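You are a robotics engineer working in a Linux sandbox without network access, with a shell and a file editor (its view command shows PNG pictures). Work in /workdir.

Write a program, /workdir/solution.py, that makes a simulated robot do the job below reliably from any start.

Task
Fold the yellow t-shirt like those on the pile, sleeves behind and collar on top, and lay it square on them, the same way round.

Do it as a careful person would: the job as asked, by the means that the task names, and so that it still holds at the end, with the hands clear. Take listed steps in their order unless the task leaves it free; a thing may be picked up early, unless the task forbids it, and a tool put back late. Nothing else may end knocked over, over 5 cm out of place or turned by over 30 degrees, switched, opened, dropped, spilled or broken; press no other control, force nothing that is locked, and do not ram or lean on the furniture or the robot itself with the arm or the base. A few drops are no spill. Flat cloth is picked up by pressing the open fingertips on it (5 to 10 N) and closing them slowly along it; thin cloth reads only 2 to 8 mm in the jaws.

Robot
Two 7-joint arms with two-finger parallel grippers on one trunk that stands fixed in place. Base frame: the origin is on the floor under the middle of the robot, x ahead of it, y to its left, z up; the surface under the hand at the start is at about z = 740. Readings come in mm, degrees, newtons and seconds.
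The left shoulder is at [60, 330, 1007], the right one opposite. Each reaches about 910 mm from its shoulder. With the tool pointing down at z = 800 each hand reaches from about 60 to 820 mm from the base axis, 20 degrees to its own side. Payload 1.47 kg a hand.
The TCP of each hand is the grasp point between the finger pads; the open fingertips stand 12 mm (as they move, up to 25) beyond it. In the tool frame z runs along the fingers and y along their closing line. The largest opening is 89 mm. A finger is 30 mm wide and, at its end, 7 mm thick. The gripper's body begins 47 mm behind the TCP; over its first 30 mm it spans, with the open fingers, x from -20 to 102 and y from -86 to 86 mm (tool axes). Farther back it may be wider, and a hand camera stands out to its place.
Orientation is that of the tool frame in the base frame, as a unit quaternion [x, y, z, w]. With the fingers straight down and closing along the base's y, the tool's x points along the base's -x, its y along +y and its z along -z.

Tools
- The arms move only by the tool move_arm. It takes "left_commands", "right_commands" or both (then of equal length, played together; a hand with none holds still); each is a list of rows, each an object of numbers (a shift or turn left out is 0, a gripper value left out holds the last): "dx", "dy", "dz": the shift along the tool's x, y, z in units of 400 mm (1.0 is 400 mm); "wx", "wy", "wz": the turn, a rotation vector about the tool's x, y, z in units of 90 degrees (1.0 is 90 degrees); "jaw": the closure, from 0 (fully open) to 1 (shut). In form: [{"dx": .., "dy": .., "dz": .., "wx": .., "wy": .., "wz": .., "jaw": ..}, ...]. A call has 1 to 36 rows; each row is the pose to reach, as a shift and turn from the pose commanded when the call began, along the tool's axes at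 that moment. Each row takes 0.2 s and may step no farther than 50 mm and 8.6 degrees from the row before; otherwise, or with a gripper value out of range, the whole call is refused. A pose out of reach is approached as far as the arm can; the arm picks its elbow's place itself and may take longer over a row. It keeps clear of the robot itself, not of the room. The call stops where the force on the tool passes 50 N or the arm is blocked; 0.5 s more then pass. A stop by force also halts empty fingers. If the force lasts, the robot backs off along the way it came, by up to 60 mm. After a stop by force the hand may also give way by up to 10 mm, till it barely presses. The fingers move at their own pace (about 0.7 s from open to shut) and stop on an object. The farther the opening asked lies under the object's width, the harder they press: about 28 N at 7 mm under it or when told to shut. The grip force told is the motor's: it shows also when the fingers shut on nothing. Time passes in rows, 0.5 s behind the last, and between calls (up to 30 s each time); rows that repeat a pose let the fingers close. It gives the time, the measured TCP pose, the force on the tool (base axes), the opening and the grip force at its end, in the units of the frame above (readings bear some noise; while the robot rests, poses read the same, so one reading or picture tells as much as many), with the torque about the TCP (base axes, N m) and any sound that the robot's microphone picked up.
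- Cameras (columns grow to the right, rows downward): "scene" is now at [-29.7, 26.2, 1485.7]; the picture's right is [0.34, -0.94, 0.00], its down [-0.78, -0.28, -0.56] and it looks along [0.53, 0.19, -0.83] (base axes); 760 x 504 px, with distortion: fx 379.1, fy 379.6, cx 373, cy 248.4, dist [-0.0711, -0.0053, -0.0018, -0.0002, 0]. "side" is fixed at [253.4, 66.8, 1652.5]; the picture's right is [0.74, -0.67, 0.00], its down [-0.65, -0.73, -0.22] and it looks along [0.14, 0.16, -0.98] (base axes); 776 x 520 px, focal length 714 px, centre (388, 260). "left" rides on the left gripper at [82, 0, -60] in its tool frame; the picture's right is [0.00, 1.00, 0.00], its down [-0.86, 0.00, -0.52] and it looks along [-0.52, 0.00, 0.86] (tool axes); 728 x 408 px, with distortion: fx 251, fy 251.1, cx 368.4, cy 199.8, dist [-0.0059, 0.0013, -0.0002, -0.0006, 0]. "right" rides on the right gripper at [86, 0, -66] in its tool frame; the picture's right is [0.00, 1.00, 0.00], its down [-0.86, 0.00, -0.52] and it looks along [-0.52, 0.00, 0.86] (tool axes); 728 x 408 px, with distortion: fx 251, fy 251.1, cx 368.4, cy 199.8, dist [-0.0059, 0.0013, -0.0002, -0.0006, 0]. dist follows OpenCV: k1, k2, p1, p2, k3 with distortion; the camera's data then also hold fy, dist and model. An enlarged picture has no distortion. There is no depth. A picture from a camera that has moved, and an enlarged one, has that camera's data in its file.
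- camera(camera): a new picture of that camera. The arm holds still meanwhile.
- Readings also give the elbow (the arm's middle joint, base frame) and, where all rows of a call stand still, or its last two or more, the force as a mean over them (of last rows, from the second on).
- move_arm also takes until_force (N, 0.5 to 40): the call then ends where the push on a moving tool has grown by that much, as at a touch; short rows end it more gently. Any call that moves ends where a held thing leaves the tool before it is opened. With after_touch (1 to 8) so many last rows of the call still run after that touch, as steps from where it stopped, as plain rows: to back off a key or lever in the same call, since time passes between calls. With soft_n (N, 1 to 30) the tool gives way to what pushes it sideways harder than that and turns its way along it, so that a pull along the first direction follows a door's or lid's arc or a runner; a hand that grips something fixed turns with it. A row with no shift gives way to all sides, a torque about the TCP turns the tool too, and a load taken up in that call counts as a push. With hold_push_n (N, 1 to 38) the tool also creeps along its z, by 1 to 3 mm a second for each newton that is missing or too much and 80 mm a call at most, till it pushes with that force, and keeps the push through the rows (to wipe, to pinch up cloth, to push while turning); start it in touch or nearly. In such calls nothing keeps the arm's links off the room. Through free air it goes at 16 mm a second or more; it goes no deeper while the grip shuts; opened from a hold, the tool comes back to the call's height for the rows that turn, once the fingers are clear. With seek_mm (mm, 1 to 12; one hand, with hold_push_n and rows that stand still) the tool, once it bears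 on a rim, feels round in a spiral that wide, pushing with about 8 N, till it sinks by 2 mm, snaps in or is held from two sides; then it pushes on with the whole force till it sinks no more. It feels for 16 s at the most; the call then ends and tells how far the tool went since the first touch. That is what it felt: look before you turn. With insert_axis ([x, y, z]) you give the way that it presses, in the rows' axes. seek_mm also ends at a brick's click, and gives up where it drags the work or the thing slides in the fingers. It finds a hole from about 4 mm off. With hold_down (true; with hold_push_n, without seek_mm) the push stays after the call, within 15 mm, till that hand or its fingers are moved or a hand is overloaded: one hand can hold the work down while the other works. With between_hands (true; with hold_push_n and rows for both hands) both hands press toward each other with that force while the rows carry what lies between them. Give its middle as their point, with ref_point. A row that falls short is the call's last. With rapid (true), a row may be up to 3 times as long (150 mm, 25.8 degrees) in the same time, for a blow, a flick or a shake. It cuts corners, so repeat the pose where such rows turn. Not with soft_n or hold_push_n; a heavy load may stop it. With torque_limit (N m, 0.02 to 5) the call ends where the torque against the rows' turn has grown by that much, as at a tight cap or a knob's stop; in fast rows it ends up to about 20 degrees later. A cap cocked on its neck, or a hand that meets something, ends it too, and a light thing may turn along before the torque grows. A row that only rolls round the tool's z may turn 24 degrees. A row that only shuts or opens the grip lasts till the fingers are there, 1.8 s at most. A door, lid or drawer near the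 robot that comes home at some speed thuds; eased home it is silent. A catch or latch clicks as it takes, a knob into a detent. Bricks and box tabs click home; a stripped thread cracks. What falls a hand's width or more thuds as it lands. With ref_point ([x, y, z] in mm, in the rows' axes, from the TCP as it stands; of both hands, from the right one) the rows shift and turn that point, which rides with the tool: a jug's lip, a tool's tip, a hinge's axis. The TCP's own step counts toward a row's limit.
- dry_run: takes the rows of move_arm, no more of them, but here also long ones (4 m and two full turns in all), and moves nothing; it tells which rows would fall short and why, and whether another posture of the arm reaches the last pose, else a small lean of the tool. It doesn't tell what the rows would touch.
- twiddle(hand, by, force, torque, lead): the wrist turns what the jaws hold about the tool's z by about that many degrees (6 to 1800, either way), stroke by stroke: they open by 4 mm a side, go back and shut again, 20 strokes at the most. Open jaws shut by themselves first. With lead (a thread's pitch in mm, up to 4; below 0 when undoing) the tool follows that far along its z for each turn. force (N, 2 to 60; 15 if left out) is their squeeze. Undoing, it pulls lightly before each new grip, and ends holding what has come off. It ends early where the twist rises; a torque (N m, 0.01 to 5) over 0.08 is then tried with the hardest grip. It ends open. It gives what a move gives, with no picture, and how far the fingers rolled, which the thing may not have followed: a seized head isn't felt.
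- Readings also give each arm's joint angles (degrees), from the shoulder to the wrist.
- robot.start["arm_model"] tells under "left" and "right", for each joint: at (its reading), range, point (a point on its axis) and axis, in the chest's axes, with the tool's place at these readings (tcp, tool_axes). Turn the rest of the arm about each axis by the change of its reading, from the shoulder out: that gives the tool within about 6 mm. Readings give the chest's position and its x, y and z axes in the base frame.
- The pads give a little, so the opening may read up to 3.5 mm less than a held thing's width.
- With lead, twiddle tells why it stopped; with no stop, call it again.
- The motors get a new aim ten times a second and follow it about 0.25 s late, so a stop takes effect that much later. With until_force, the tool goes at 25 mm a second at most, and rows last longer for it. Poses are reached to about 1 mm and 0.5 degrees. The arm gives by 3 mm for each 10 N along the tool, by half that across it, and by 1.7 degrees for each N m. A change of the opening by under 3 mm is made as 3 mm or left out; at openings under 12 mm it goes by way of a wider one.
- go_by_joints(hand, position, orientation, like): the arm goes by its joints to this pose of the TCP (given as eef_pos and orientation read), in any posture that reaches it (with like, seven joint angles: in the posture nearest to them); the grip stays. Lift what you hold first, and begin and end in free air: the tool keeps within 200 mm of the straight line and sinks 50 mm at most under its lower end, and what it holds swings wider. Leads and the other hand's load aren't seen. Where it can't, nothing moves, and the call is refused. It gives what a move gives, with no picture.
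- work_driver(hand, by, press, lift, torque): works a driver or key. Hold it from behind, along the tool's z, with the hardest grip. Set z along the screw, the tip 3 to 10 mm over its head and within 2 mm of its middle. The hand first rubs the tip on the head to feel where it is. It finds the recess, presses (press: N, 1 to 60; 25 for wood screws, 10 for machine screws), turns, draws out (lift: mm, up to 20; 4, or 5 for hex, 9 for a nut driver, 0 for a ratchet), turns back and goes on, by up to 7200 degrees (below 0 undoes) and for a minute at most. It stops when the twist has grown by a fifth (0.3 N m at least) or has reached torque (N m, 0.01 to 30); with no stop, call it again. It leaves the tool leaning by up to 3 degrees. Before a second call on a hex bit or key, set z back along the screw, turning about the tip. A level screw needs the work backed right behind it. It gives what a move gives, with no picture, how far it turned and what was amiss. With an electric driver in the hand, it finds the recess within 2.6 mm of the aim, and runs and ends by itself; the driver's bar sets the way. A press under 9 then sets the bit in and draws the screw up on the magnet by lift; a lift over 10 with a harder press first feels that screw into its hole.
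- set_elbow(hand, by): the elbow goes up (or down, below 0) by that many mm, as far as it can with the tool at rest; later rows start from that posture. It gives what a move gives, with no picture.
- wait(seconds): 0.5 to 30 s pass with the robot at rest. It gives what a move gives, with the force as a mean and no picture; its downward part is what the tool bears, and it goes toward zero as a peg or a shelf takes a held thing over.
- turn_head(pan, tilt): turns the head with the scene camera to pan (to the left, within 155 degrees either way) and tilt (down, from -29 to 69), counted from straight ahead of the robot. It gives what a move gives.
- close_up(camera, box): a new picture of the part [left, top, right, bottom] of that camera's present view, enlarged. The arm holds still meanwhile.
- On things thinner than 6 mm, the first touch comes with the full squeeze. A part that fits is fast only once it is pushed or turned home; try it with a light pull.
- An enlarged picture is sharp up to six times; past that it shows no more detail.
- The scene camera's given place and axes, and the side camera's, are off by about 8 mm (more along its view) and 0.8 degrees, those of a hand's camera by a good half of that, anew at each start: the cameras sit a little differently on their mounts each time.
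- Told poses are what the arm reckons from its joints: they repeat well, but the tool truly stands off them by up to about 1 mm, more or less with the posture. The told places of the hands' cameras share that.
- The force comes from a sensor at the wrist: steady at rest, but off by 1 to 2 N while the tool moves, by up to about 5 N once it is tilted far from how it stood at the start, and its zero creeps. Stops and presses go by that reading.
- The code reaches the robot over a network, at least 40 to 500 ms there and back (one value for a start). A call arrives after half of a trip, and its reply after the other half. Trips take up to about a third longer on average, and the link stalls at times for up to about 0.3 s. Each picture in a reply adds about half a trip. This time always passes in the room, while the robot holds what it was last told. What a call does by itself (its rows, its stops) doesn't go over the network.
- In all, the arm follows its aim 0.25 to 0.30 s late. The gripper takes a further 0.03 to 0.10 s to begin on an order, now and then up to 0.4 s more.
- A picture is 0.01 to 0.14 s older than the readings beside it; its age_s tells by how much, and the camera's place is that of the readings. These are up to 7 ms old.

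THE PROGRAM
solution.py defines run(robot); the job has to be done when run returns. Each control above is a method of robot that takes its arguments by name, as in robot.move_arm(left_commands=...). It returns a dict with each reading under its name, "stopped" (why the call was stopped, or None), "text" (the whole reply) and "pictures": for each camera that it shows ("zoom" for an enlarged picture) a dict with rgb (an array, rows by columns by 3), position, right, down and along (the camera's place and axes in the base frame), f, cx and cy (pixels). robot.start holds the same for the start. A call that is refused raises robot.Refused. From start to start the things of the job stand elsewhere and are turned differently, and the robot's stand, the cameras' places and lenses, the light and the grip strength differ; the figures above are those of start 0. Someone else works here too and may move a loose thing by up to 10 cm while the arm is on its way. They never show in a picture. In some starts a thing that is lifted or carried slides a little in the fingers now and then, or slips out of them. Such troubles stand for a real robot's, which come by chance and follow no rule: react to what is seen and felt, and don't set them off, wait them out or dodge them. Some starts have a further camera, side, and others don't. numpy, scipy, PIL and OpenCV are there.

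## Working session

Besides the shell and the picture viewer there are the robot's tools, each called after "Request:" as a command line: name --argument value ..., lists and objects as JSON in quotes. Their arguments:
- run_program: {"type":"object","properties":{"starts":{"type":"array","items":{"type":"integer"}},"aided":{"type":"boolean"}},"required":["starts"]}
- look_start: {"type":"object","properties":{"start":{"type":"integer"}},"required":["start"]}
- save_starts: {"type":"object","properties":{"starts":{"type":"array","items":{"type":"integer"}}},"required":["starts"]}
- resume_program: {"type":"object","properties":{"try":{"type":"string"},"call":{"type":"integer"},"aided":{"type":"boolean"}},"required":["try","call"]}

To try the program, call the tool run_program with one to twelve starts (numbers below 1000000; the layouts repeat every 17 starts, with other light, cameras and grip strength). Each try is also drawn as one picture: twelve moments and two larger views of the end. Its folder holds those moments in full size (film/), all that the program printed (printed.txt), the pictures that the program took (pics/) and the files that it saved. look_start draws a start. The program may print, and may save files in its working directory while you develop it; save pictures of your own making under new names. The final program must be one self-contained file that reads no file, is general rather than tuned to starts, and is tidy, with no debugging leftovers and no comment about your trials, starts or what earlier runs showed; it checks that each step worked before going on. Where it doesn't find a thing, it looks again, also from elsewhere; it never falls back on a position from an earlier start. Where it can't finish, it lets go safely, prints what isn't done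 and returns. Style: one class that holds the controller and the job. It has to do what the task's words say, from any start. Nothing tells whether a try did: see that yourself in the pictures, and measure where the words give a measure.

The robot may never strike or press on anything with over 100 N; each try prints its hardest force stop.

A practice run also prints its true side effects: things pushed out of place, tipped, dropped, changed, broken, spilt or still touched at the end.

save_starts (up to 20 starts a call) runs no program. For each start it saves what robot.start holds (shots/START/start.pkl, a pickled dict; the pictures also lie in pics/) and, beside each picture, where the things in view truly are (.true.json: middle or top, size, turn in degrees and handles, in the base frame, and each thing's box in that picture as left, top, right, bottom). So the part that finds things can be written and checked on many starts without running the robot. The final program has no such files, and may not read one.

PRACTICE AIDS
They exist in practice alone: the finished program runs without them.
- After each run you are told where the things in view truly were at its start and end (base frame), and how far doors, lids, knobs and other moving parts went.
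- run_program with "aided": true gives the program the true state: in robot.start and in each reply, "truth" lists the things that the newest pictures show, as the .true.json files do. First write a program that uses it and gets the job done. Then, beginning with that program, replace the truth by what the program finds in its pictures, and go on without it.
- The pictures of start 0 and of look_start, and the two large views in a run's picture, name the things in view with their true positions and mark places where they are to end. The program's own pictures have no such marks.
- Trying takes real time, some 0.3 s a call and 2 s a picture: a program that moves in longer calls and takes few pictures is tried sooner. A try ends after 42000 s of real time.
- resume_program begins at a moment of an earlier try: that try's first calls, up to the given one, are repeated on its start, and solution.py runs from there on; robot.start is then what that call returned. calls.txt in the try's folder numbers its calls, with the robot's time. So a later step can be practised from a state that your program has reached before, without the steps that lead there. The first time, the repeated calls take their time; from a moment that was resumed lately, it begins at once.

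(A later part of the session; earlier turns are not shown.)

View /workdir/dev/view/p.png

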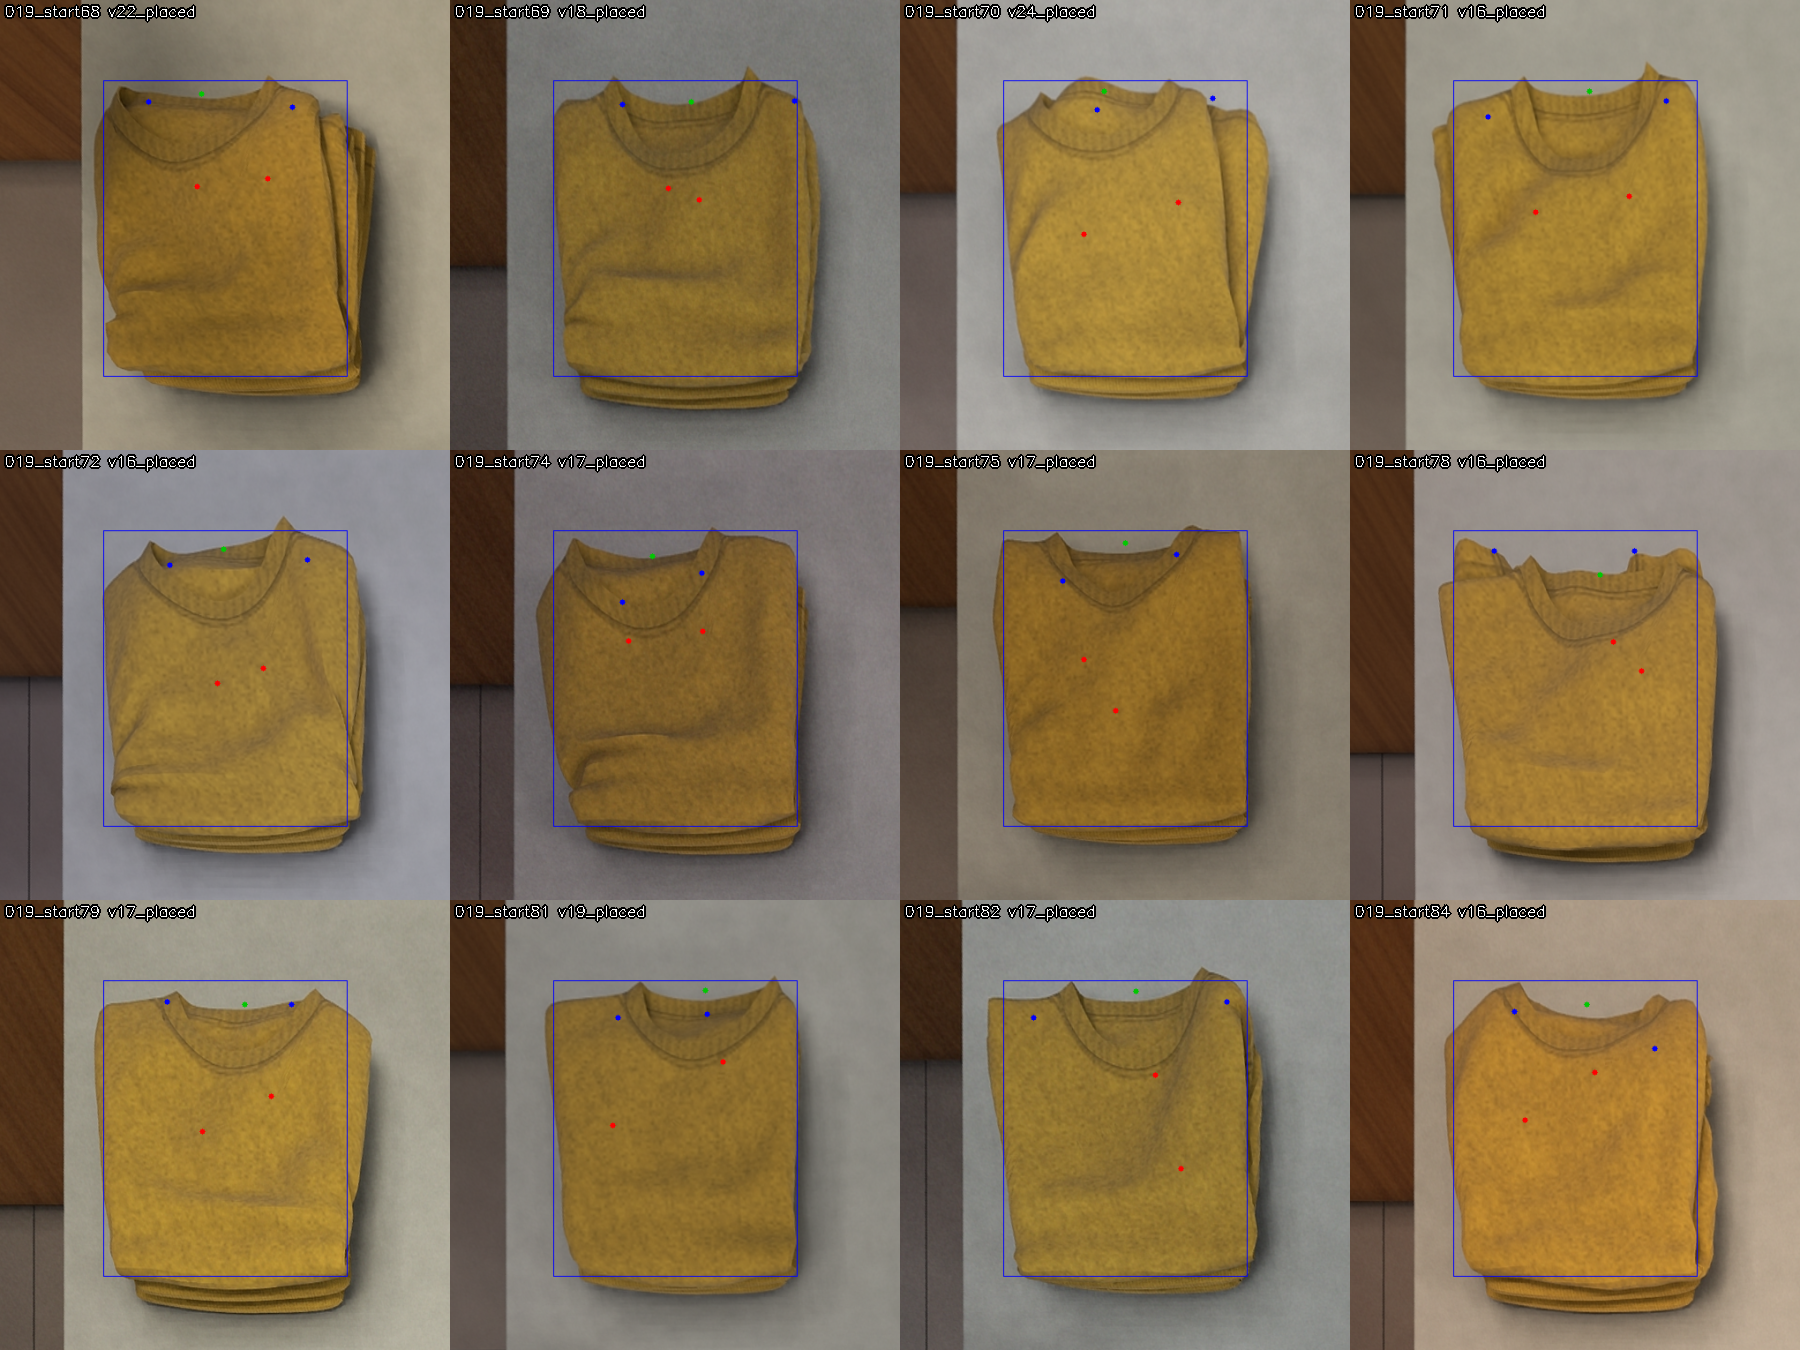

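```bash
cd /workdir; ls; ls dev; wc -l dev/base.py dev/job.py dev/devtools.py; cat dev/base.py
```

```text
dev
pics
runs
shots
solution.py
start0
__pycache__
base.py
caps.py
caps2.py
caps3.py
caps4.py
devtools.py
exp007.py
fake.py
final.py
ghost.py
grips.py
job.py
job_013.py
job_016.py
kin.py
lib.py
lib2.py
meas.py
mont.py
offs.py
offs2.py
placed.py
r012
r014
r015
r016
r018
r019
seq.py
summ.py
t_cal.py
t_fake.py
t_ghost.py
t_neck.py
t_perc.py
t_sleeve.py
t_tmpl.py
tops.py
view
views.py
vis.py
  420 dev/base.py
  568 dev/job.py
   43 dev/devtools.py
 1031 total
"""Shake out a T-shirt, fold it like those on the pile and lay it on them.

Lengths are in mm, angles in degrees, places in the base frame. A garment's pose is (x, y, heading):
the point between the tips of its collar, and the direction from its hem to its collar. Points of the
pattern are (across, down) from there.
"""
from types import SimpleNamespace

import cv2
import numpy as np
from scipy import ndimage
from scipy.optimize import least_squares
from scipy.spatial.transform import Rotation

HANDS = ("left", "right")
SIDE = {"left": 1, "right": -1}
OTHER = {"left": "right", "right": "left"}
SHOULDER = {hand: np.array([60.0, 330.0 * SIDE[hand], 1007.0]) for hand in HANDS}
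FULL_GAP = 89.0
FINGERTIP = 24.6    # beyond the TCP, with the jaws nearly shut
WRIST = 247.0       # behind the TCP
WRIST_OFFSET = 76.0
LEAST_STRETCH = 185.0  # of an arm, shoulder to wrist
MOST_STRETCH = 612.0
REACH = 828.0  # along the table, from under the shoulder

HALF_WIDTH = 155.0
LENGTH = 445.0
PILE_HALF_WIDTH = 90.0
PILE_LENGTH = 218.0
PILE_HEIGHT = 42.0

CELL = 2.0
GRID_X = np.arange(130.0, 1100.0, CELL)
GRID_Y = np.arange(-850.0, 760.0, CELL)


def unit(vector):
    return np.asarray(vector, float) / np.linalg.norm(vector)


def azimuth(vector):
    return float(np.degrees(np.arctan2(vector[1], vector[0])))


def direction(angle):
    return np.array([np.cos(np.radians(angle)), np.sin(np.radians(angle))])


def wrap(angle):
    return (angle + 180) % 360 - 180


def mirrored_line(*corners, spacing=6.0):
    """Points along a line of the pattern, and along its mirror image."""
    corners = np.array(corners, float)
    half = np.vstack([np.linspace(a, b, max(2, int(np.linalg.norm(b - a) / spacing)), endpoint=False)
                      for a, b in zip(corners, corners[1:])])
    return np.vstack([half, half * [-1, 1]])


COLLAR = ((0, 15), (25, 13), (42, 0), (54, 8))
SHIRT_OUTLINE = np.vstack([mirrored_line(*COLLAR, (127, 41)), mirrored_line((157, 200), (155, 370), spacing=9)])
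COLLAR_OUTLINE = mirrored_line(*COLLAR, (66, 13), spacing=4)
HEM_OUTLINE = mirrored_line((0, 0), (150, 0), (155, 8), (155, 130))
FOLDED_OUTLINE = mirrored_line(*COLLAR, (88, 22), (91, 35), (87, 205), (75, 215), (0, 218))
FRONT_NECKLINE = mirrored_line((0, 67), (14, 65), (27, 59), (38, 49), (45, 38), spacing=3)


def place(pose, points):
    """Where points of the pattern lie for a garment in this pose."""
    points = np.asarray(points, float)
    return pose[:2] + points[..., :1] * direction(pose[2] + 90) - points[..., 1:] * direction(pose[2])


def unplace(pose, points):
    offset = np.asarray(points, float) - pose[:2]
    return np.stack([offset @ direction(pose[2] + 90), -offset @ direction(pose[2])], -1)


def at_height(points, z):
    points = np.asarray(points, float)
    return np.concatenate([points, np.full(points.shape[:-1] + (1,), float(z))], -1)


def project(picture, points):
    offset = np.asarray(points, float) - picture["position"]
    depth = offset @ picture["along"]
    depth = np.where(depth > 1, depth, np.nan)
    x, y = offset @ picture["right"] / depth, offset @ picture["down"] / depth
    if picture.get("dist") is not None:
        k1, k2, p1, p2, k3 = picture["dist"]
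        r2 = x * x + y * y
        gain = np.where(r2 < 3.2, 1 + k1 * r2 + k2 * r2 ** 2 + k3 * r2 ** 3, np.nan)
        x, y = (x * gain + 2 * p1 * x * y + p2 * (r2 + 2 * x * x),
                y * gain + p1 * (r2 + 2 * y * y) + 2 * p2 * x * y)
    return np.stack([picture["cx"] + picture["f"] * x, picture["cy"] + picture.get("fy", picture["f"]) * y], -1)


def resample(picture, points):
    """The colours that a picture shows at a grid of points; black outside it."""
    pixels = np.nan_to_num(project(picture, points), nan=-9).astype(np.float32)
    return cv2.remap(np.ascontiguousarray(picture["rgb"]), pixels[..., 0], pixels[..., 1], cv2.INTER_LINEAR)


def remounted(picture, error):
    """The picture with its camera shifted and turned along its own axes."""
    axes = np.array([picture[key] for key in ("right", "down", "along")]).T
    turned = axes @ Rotation.from_rotvec(error[3:], degrees=True).as_matrix()
    return dict(picture, position=picture["position"] + axes @ error[:3],
                right=turned[:, 0], down=turned[:, 1], along=turned[:, 2])


def find_fingertips(picture, tip, turn):
    """The pixel at which the shut fingertips' end shows, and how well they match there."""
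    corners = np.array([[x, y, z] for x in (-15, 15) for y in (-7, 7) for z in (-22, 0)])
    expected = project(picture, tip)
    scale = picture["f"] / np.linalg.norm(tip - picture["position"])
    half = int(40 * scale)
    outline = project(picture, tip + turn.apply(corners)) - expected + half
    shape = np.zeros((2 * half, 2 * half), np.uint8)
    cv2.fillConvexPoly(shape, cv2.convexHull(np.round(outline * 8).astype(np.int32)), 1, shift=3)
    end = np.arange(2 * half)[:, None] > outline[:, 1].max() - 14 * scale
    inside = end & (shape > 0) & (cv2.distanceTransform(shape, cv2.DIST_L2, 5) < 4 * scale)
    around = end & (shape == 0) & (cv2.distanceTransform(1 - shape, cv2.DIST_L2, 5) < 4 * scale)
    light = cv2.GaussianBlur(picture["rgb"], (0, 0), 1).max(2).astype(np.float32)
    dark = np.clip(2 - light / (0.35 * np.percentile(light, 70)), 0, 1).astype(np.float32)
    match = cv2.matchTemplate(dark, (inside / inside.sum() - around / around.sum()).astype(np.float32), cv2.TM_CCORR)
    rows, columns = np.indices(match.shape) + half
    match[np.hypot(columns - expected[0], rows - expected[1]) > 50 * scale] = -1
    best = np.unravel_index(match.argmax(), match.shape)
    return np.array([columns[best], rows[best]], float), float(match[best])


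def yellow(colours):
    hsv = cv2.cvtColor(cv2.GaussianBlur(colours, (0, 0), 0.6), cv2.COLOR_RGB2HSV)
    mask = (hsv[..., 0] >= 16) & (hsv[..., 0] <= 32) & (hsv[..., 1] > 120) & (hsv[..., 2] > 25)
    return ndimage.binary_opening(mask, np.ones((2, 2)))


def table_grid(z):
    return at_height(np.stack(np.meshgrid(GRID_X, GRID_Y, indexing="ij"), -1), z)


def patches(mask, least=4000):
    """The connected parts of a mask of the table, largest first."""
    labels, _ = ndimage.label(mask)
    areas = np.bincount(labels.ravel())[1:] * CELL ** 2
    found = []
    for label in np.argsort(-areas)[:np.sum(areas > least)] + 1:
        part = ndimage.binary_fill_holes(labels == label).astype(np.uint8)
        rows, columns = np.nonzero(part)
        outside = cv2.distanceTransform(1 - part, cv2.DIST_L2, 5) - cv2.distanceTransform(part, cv2.DIST_L2, 5)
        found.append(SimpleNamespace(points=np.c_[GRID_X[rows], GRID_Y[columns]], area=len(rows) * CELL ** 2,
                                     outside=(outside - 0.5 * np.sign(outside)) * CELL))
    return found


def beyond_edge(patch, points):
    """How far points lie outside a patch (below 0: inside it)."""
    cells = (np.asarray(points) - [GRID_X[0], GRID_Y[0]]) / CELL
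    return ndimage.map_coordinates(patch.outside, np.moveaxis(cells, -1, 0), order=1, mode="nearest")


def fit_outline(patch, outline, headings=range(0, 360, 6), near=None, foot=None):
    """The pose in which an outline best follows a patch's edge, and the share of it that does.

    For a thick thing, foot tells where the points under the outline show.
    """
    def misfit(pose):
        points = place(pose, outline)
        off = beyond_edge(patch, points)
        return off if foot is None else np.maximum(off, beyond_edge(patch, foot(points)))

    points, guesses = patch.points[::7], [] if near is None else [near]
    for heading in headings:
        across, down = unplace(np.array([0, 0, heading]), points).T
        top = down.min()
        for rows in (down < top + 25, down < top + 110, down > top + outline[:, 1].max() - 60):
            if rows.any():
                middle = (across[rows].min() + across[rows].max()) / 2
                guesses.append(np.r_[place(np.array([0, 0, heading]), (middle, top)), heading])
    guesses.sort(key=lambda pose: np.minimum(abs(misfit(pose)), 25).mean())
    fits = []
    for pose in guesses[:6]:
        for slack in (10, 3):
            pose = least_squares(misfit, pose, loss="cauchy", f_scale=slack, x_scale=[1, 1, 0.3], max_nfev=12).x
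        fits.append((pose, float(np.mean(abs(misfit(pose)) < 6)), np.minimum(abs(misfit(pose)), 12).mean()))
    return min(fits, key=lambda fit: fit[2])[:2]


def neckline(picture, pose, z):
    """How clearly the seam of the deep front neckline shows, and how far off its place in the pattern."""
    grid = np.stack(np.meshgrid(np.arange(-100.0, 101), np.arange(-20.0, 110), indexing="ij"), -1)
    light = resample(picture, at_height(place(pose, grid), z)).astype(np.float32)[..., :2].sum(-1) + 1
    lines = np.clip(1 - cv2.GaussianBlur(light, (0, 0), 1.2) / cv2.GaussianBlur(light, (0, 0), 5), -0.05, 0.08)
    shifts = np.array([(across, down) for across in range(-44, 45, 2) for down in range(-24, 25)])
    lowest = FRONT_NECKLINE[0]
    seams = [lowest + (FRONT_NECKLINE - lowest) @ [[1, skew], [0, depth]] for depth in (0.7, 1, 1.35) for skew in (-0.2, 0, 0.2)]
    cells = np.round(np.array(seams)[:, None] + shifts[:, None] - grid[0, 0]).astype(int)
    strength = np.percentile(lines[cells[..., 0], cells[..., 1]], 30, axis=-1).max(0)
    return float(strength.max()), shifts[strength.argmax()]


def tip_of(points, outward, inset=14):
    """A point just inside the corner that lies farthest this way, and the direction in which that corner points."""
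    end = points[np.argmax(points @ outward)]
    distance = np.linalg.norm(points - end, axis=1)
    way = unit(end - points[distance < 45].mean(0))
    near = points[distance < 28]
    reach = (near @ way).max()
    middle = near[near @ way > reach - 2 * inset].mean(0)
    return middle + way * (reach - inset - middle @ way), azimuth(way)


def edge_of(points, through, outward):
    """Where a finger-wide lane through a point, followed in this direction, leaves the cloth."""
    offset = points - through
    lane = offset[abs(offset @ direction(outward + 90)) < 11] @ direction(outward)
    if len(lane) < 20:
        return None
    return through + direction(outward) * (np.sort(lane)[-6] + CELL / 2)


def tool_turn(camera_side, lean):
    """The tool with its camera at this azimuth and its fingers leaning by a level vector of degrees."""
    upright = Rotation.from_euler("xz", [180, camera_side], degrees=True)
    return Rotation.from_rotvec([lean[1], -lean[0], 0], degrees=True) * upright


def arm_stretch(hand, tip, turn):
    """The distance from shoulder to wrist, and the roll of the last joint."""
    x, y, z = turn.as_matrix().T
    reach = tip - (FINGERTIP + WRIST) * z - SHOULDER[hand]
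    across = reach - (reach @ z) * z
    return np.hypot(reach @ z, np.linalg.norm(across) - WRIST_OFFSET), azimuth((across @ x, across @ y))


def within_reach(hand, tip, camera_side, lean):
    """The lean, with as much more of it from or to the shoulder as the arm needs to get there."""
    def stretch(lean):
        return arm_stretch(hand, tip, tool_turn(camera_side, lean))[0]

    cramped = stretch(lean) < LEAST_STRETCH
    way = unit((tip - SHOULDER[hand])[:2]) * (-1 if cramped else 1)
    extra = 0.0
    for step in (8, 2, 0.5):
        while extra < 85 and (stretch(lean + extra * way) < LEAST_STRETCH if cramped
                              else stretch(lean + extra * way) > MOST_STRETCH):
            extra += step
        extra = max(0.0, extra - step)
    return lean + extra * way


def tip_drop(turn, gap):
    """How far the lowest corner of the fingertips lies under their middle."""
    x, y, _ = turn.as_matrix().T
    return 13 * abs(x[2]) + (gap / 2 + 5) * abs(y[2])


class Controller:
    def __init__(self, robot):
        self.robot = robot
        self.state = dict(robot.start)
        self.table = 740.0
        self.aim = {}
        self.mount = np.zeros(6)
        self.scene = None

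    def require(self, condition, trouble):
        if not condition:
            raise RuntimeError(trouble)

    # ---- arms ----

    def call(self, control, **arguments):
        reply = getattr(self.robot, control)(**arguments)
        self.state.update(reply)
        return reply

    def turn(self, hand):
        return Rotation.from_quat(self.state[hand + "_orientation"])

    def tip(self, hand):
        return self.state[hand + "_eef_pos"] + self.turn(hand).apply([0, 0, FINGERTIP])

    def holds(self, *hands):
        return all(0.6 < self.state[hand + "_finger_gap"] < 12 and self.aim[hand]["gap"] == 0 for hand in hands)

    def pose_for(self, hand, aim):
        """TCP, turn and gap for an aim; its height is that of the fingertips' lowest corner over the table."""
        tip = np.r_[aim["xy"], self.table + aim["z"]]
        turn = tool_turn(aim["side"], aim["lean"])
        return tip + [0, 0, tip_drop(turn, aim["gap"])] - turn.apply([0, 0, FINGERTIP]), turn, aim["gap"]

    def resolved(self, hand, aim, change):
        aim = dict(aim, **change)
        aim["xy"], aim["lean"] = np.array(aim["xy"], float), np.array(aim["lean"], float)
        away = azimuth(aim["xy"] - SHOULDER[hand][:2])
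        self.require("xy" not in change or aim["z"] > 140 or np.linalg.norm(aim["xy"] - SHOULDER[hand][:2]) < REACH + 8,
                     "the shirt lies out of reach")
        aim["side"] = away + wrap(aim["side"] - away)
        aim["lean"] = within_reach(hand, np.r_[aim["xy"], self.table + aim["z"] + 6], aim["side"], aim["lean"])
        return aim

    def plan(self, legs):
        """Rows for each hand. A leg gives changes of the hands' aims, and may give a step length and least rows."""
        hands = [hand for hand in HANDS if any(hand in leg for leg in legs)]
        aims = {hand: self.aim[hand] for hand in hands}
        rows = {hand: [] for hand in hands}
        for leg in legs:
            step = leg.get("step", 45)
            ends = {hand: self.resolved(hand, aims[hand], leg.get(hand, {})) for hand in hands}
            count = leg.get("rows", 1)
            while True:
                paths = {hand: [self.pose_for(hand, {key: aims[hand][key] + (end - aims[hand][key]) * k / count
                                                     for key, end in ends[hand].items()}) for k in range(count + 1)]
                         for hand in hands}
                load = max(max(np.linalg.norm(a[0] - b[0]) / min(2 * step, 135),
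                               np.linalg.norm(a[0] + a[1].apply([0, 0, FINGERTIP]) - b[0] - b[1].apply([0, 0, FINGERTIP])) / step,
                               np.degrees((a[1].inv() * b[1]).magnitude()) / (20 if step > 60 else 14))
                           for path in paths.values() for a, b in zip(path, path[1:]))
                if load <= 1:
                    break
                count = max(count + 1, int(count * load))
            for hand in hands:
                rows[hand] += paths[hand][1:]
            aims = ends
        return rows, aims

    def commands(self, rows):
        commands = {}
        for hand, poses in rows.items():
            origin, back = np.array(self.state[hand + "_eef_pos"]), self.turn(hand).inv()
            commands[hand + "_commands"] = [
                dict(zip(("dx", "dy", "dz", "wx", "wy", "wz", "jaw"),
                         np.r_[back.apply(tcp - origin) / 400, (back * turn).as_rotvec(degrees=True) / 90,
                               np.clip(1 - gap / FULL_GAP, 0, 1)].tolist())) for tcp, turn, gap in poses]
        return commands

    def take_stock(self, hand):
        """Sets the aim to where the hand is."""
        turn, tip, aim = self.turn(hand), self.tip(hand), self.aim[hand]
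        fingers = turn.apply([0, 0, 1])
        lean = fingers[:2] / max(np.linalg.norm(fingers[:2]), 1e-9) * np.degrees(np.arccos(np.clip(-fingers[2], -1, 1)))
        side = azimuth(((tool_turn(0, lean) * tool_turn(0, (0, 0)).inv()).inv() * turn).apply([1, 0, 0]))
        self.aim[hand] = dict(xy=tip[:2], z=tip[2] - self.table - tip_drop(turn, aim["gap"]),
                              side=aim["side"] + wrap(side - aim["side"]), lean=lean, gap=aim["gap"])

    def go(self, *legs, **options):
        """Plays the legs; true if the hands got to their ends."""
        rows, aims = self.plan(legs)
        count = len(next(iter(rows.values())))
        share = int(np.ceil(count / np.ceil(count / 30)))
        for first in range(0, count, share):
            part = {hand: poses[first:first + share] for hand, poses in rows.items()}
            try:
                stopped = self.call("move_arm", **self.commands(part), **(options or {"rapid": True}))["stopped"]
            except self.robot.Refused:
                stopped = self.call("wait", seconds=0.5) is not None
            if stopped:
                break
        self.aim.update(aims)
        missed = [hand for hand in rows if np.linalg.norm(self.state[hand + "_eef_pos"] - rows[hand][-1][0]) > 8]
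        for hand in rows:
            if stopped or options or hand in missed:
                self.aim[hand]["gap"] = part[hand][-1][2]
                self.take_stock(hand)
        self.require("blocked" not in str(stopped), "an arm was blocked")
        return not stopped and (bool(options) or not missed)

    def go_by_joints(self, hand, **aim):
        """Takes a hand to an aim in a posture with the elbow up and the wrist in the middle of its range."""
        aim = self.resolved(hand, dict(side=0.0, lean=(0, 0), gap=self.aim.get(hand, {}).get("gap", FULL_GAP)), aim)
        tcp, turn, _ = self.pose_for(hand, aim)
        away = azimuth(tcp - SHOULDER[hand])
        like = [-SIDE[hand] * away, 0, 0, 100, 0, 80, -SIDE[hand] * wrap(away - aim["side"])]
        self.call("go_by_joints", hand=hand, position=tcp.tolist(), orientation=turn.as_quat().tolist(), like=like)
        self.aim[hand] = aim

    # ---- eyes ----

    def picture(self, points=None):
        """A picture of the head's camera, enlarged to these points if any are given."""
        if points is None:
            self.scene = self.call("camera", camera="scene")["pictures"]["scene"]
            return remounted(self.scene, self.mount)
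        height, width = self.scene["rgb"].shape[:2]
        pixels = project(remounted(self.scene, self.mount), points).reshape(-1, 2)
        low = np.clip(np.nanmin(pixels, 0), 0, [width - 60, height - 40])
        high = np.clip(np.nanmax(pixels, 0), low + [60, 40], [width, height])
        box = np.r_[low, high].astype(int).tolist()
        return remounted(self.call("close_up", camera="scene", box=box)["pictures"]["zoom"], self.mount)

    def face(self, pan, tilt):
        self.call("turn_head", pan=float(pan), tilt=float(tilt))
        return self.picture()

    def calibrate(self):
        """Finds how the head's camera sits on its mount, from where it sees the fingertips."""
        sightings = []
        for spots in (((600, 200, 165), (520, -500, 135)), ((520, 50, 185), (680, -400, 135)),
                      ((500, 100, 285), (450, -300, 285))):
            self.go({"step": 120, **{hand: dict(xy=spot[:2], z=spot[2], gap=0) for hand, spot in zip(HANDS, spots)}},
                    {"rows": 1})
            for hand in HANDS:
                tip = self.tip(hand)
                margin = 42 * np.linalg.norm(tip - self.scene["position"]) / self.scene["f"]
                picture = self.picture([tip + sign * margin * (1.5 * self.scene["right"] + self.scene["down"])
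                                        for sign in (-1, 1)])
                pixel, match = find_fingertips(picture, tip, self.turn(hand))
                if match > 0.6:
                    sightings.append((picture, tip, pixel))

        def misfit(error):
            seen = [(project(remounted(picture, error), tip) - pixel) * np.linalg.norm(tip - picture["position"])
                    / picture["f"] / 0.7 for picture, tip, pixel in sightings]
            return np.concatenate(seen + [error / [8, 8, 8, 0.8, 0.8, 0.8]])

        self.mount = least_squares(misfit, np.zeros(6), loss="soft_l1", f_scale=2.0).x
```

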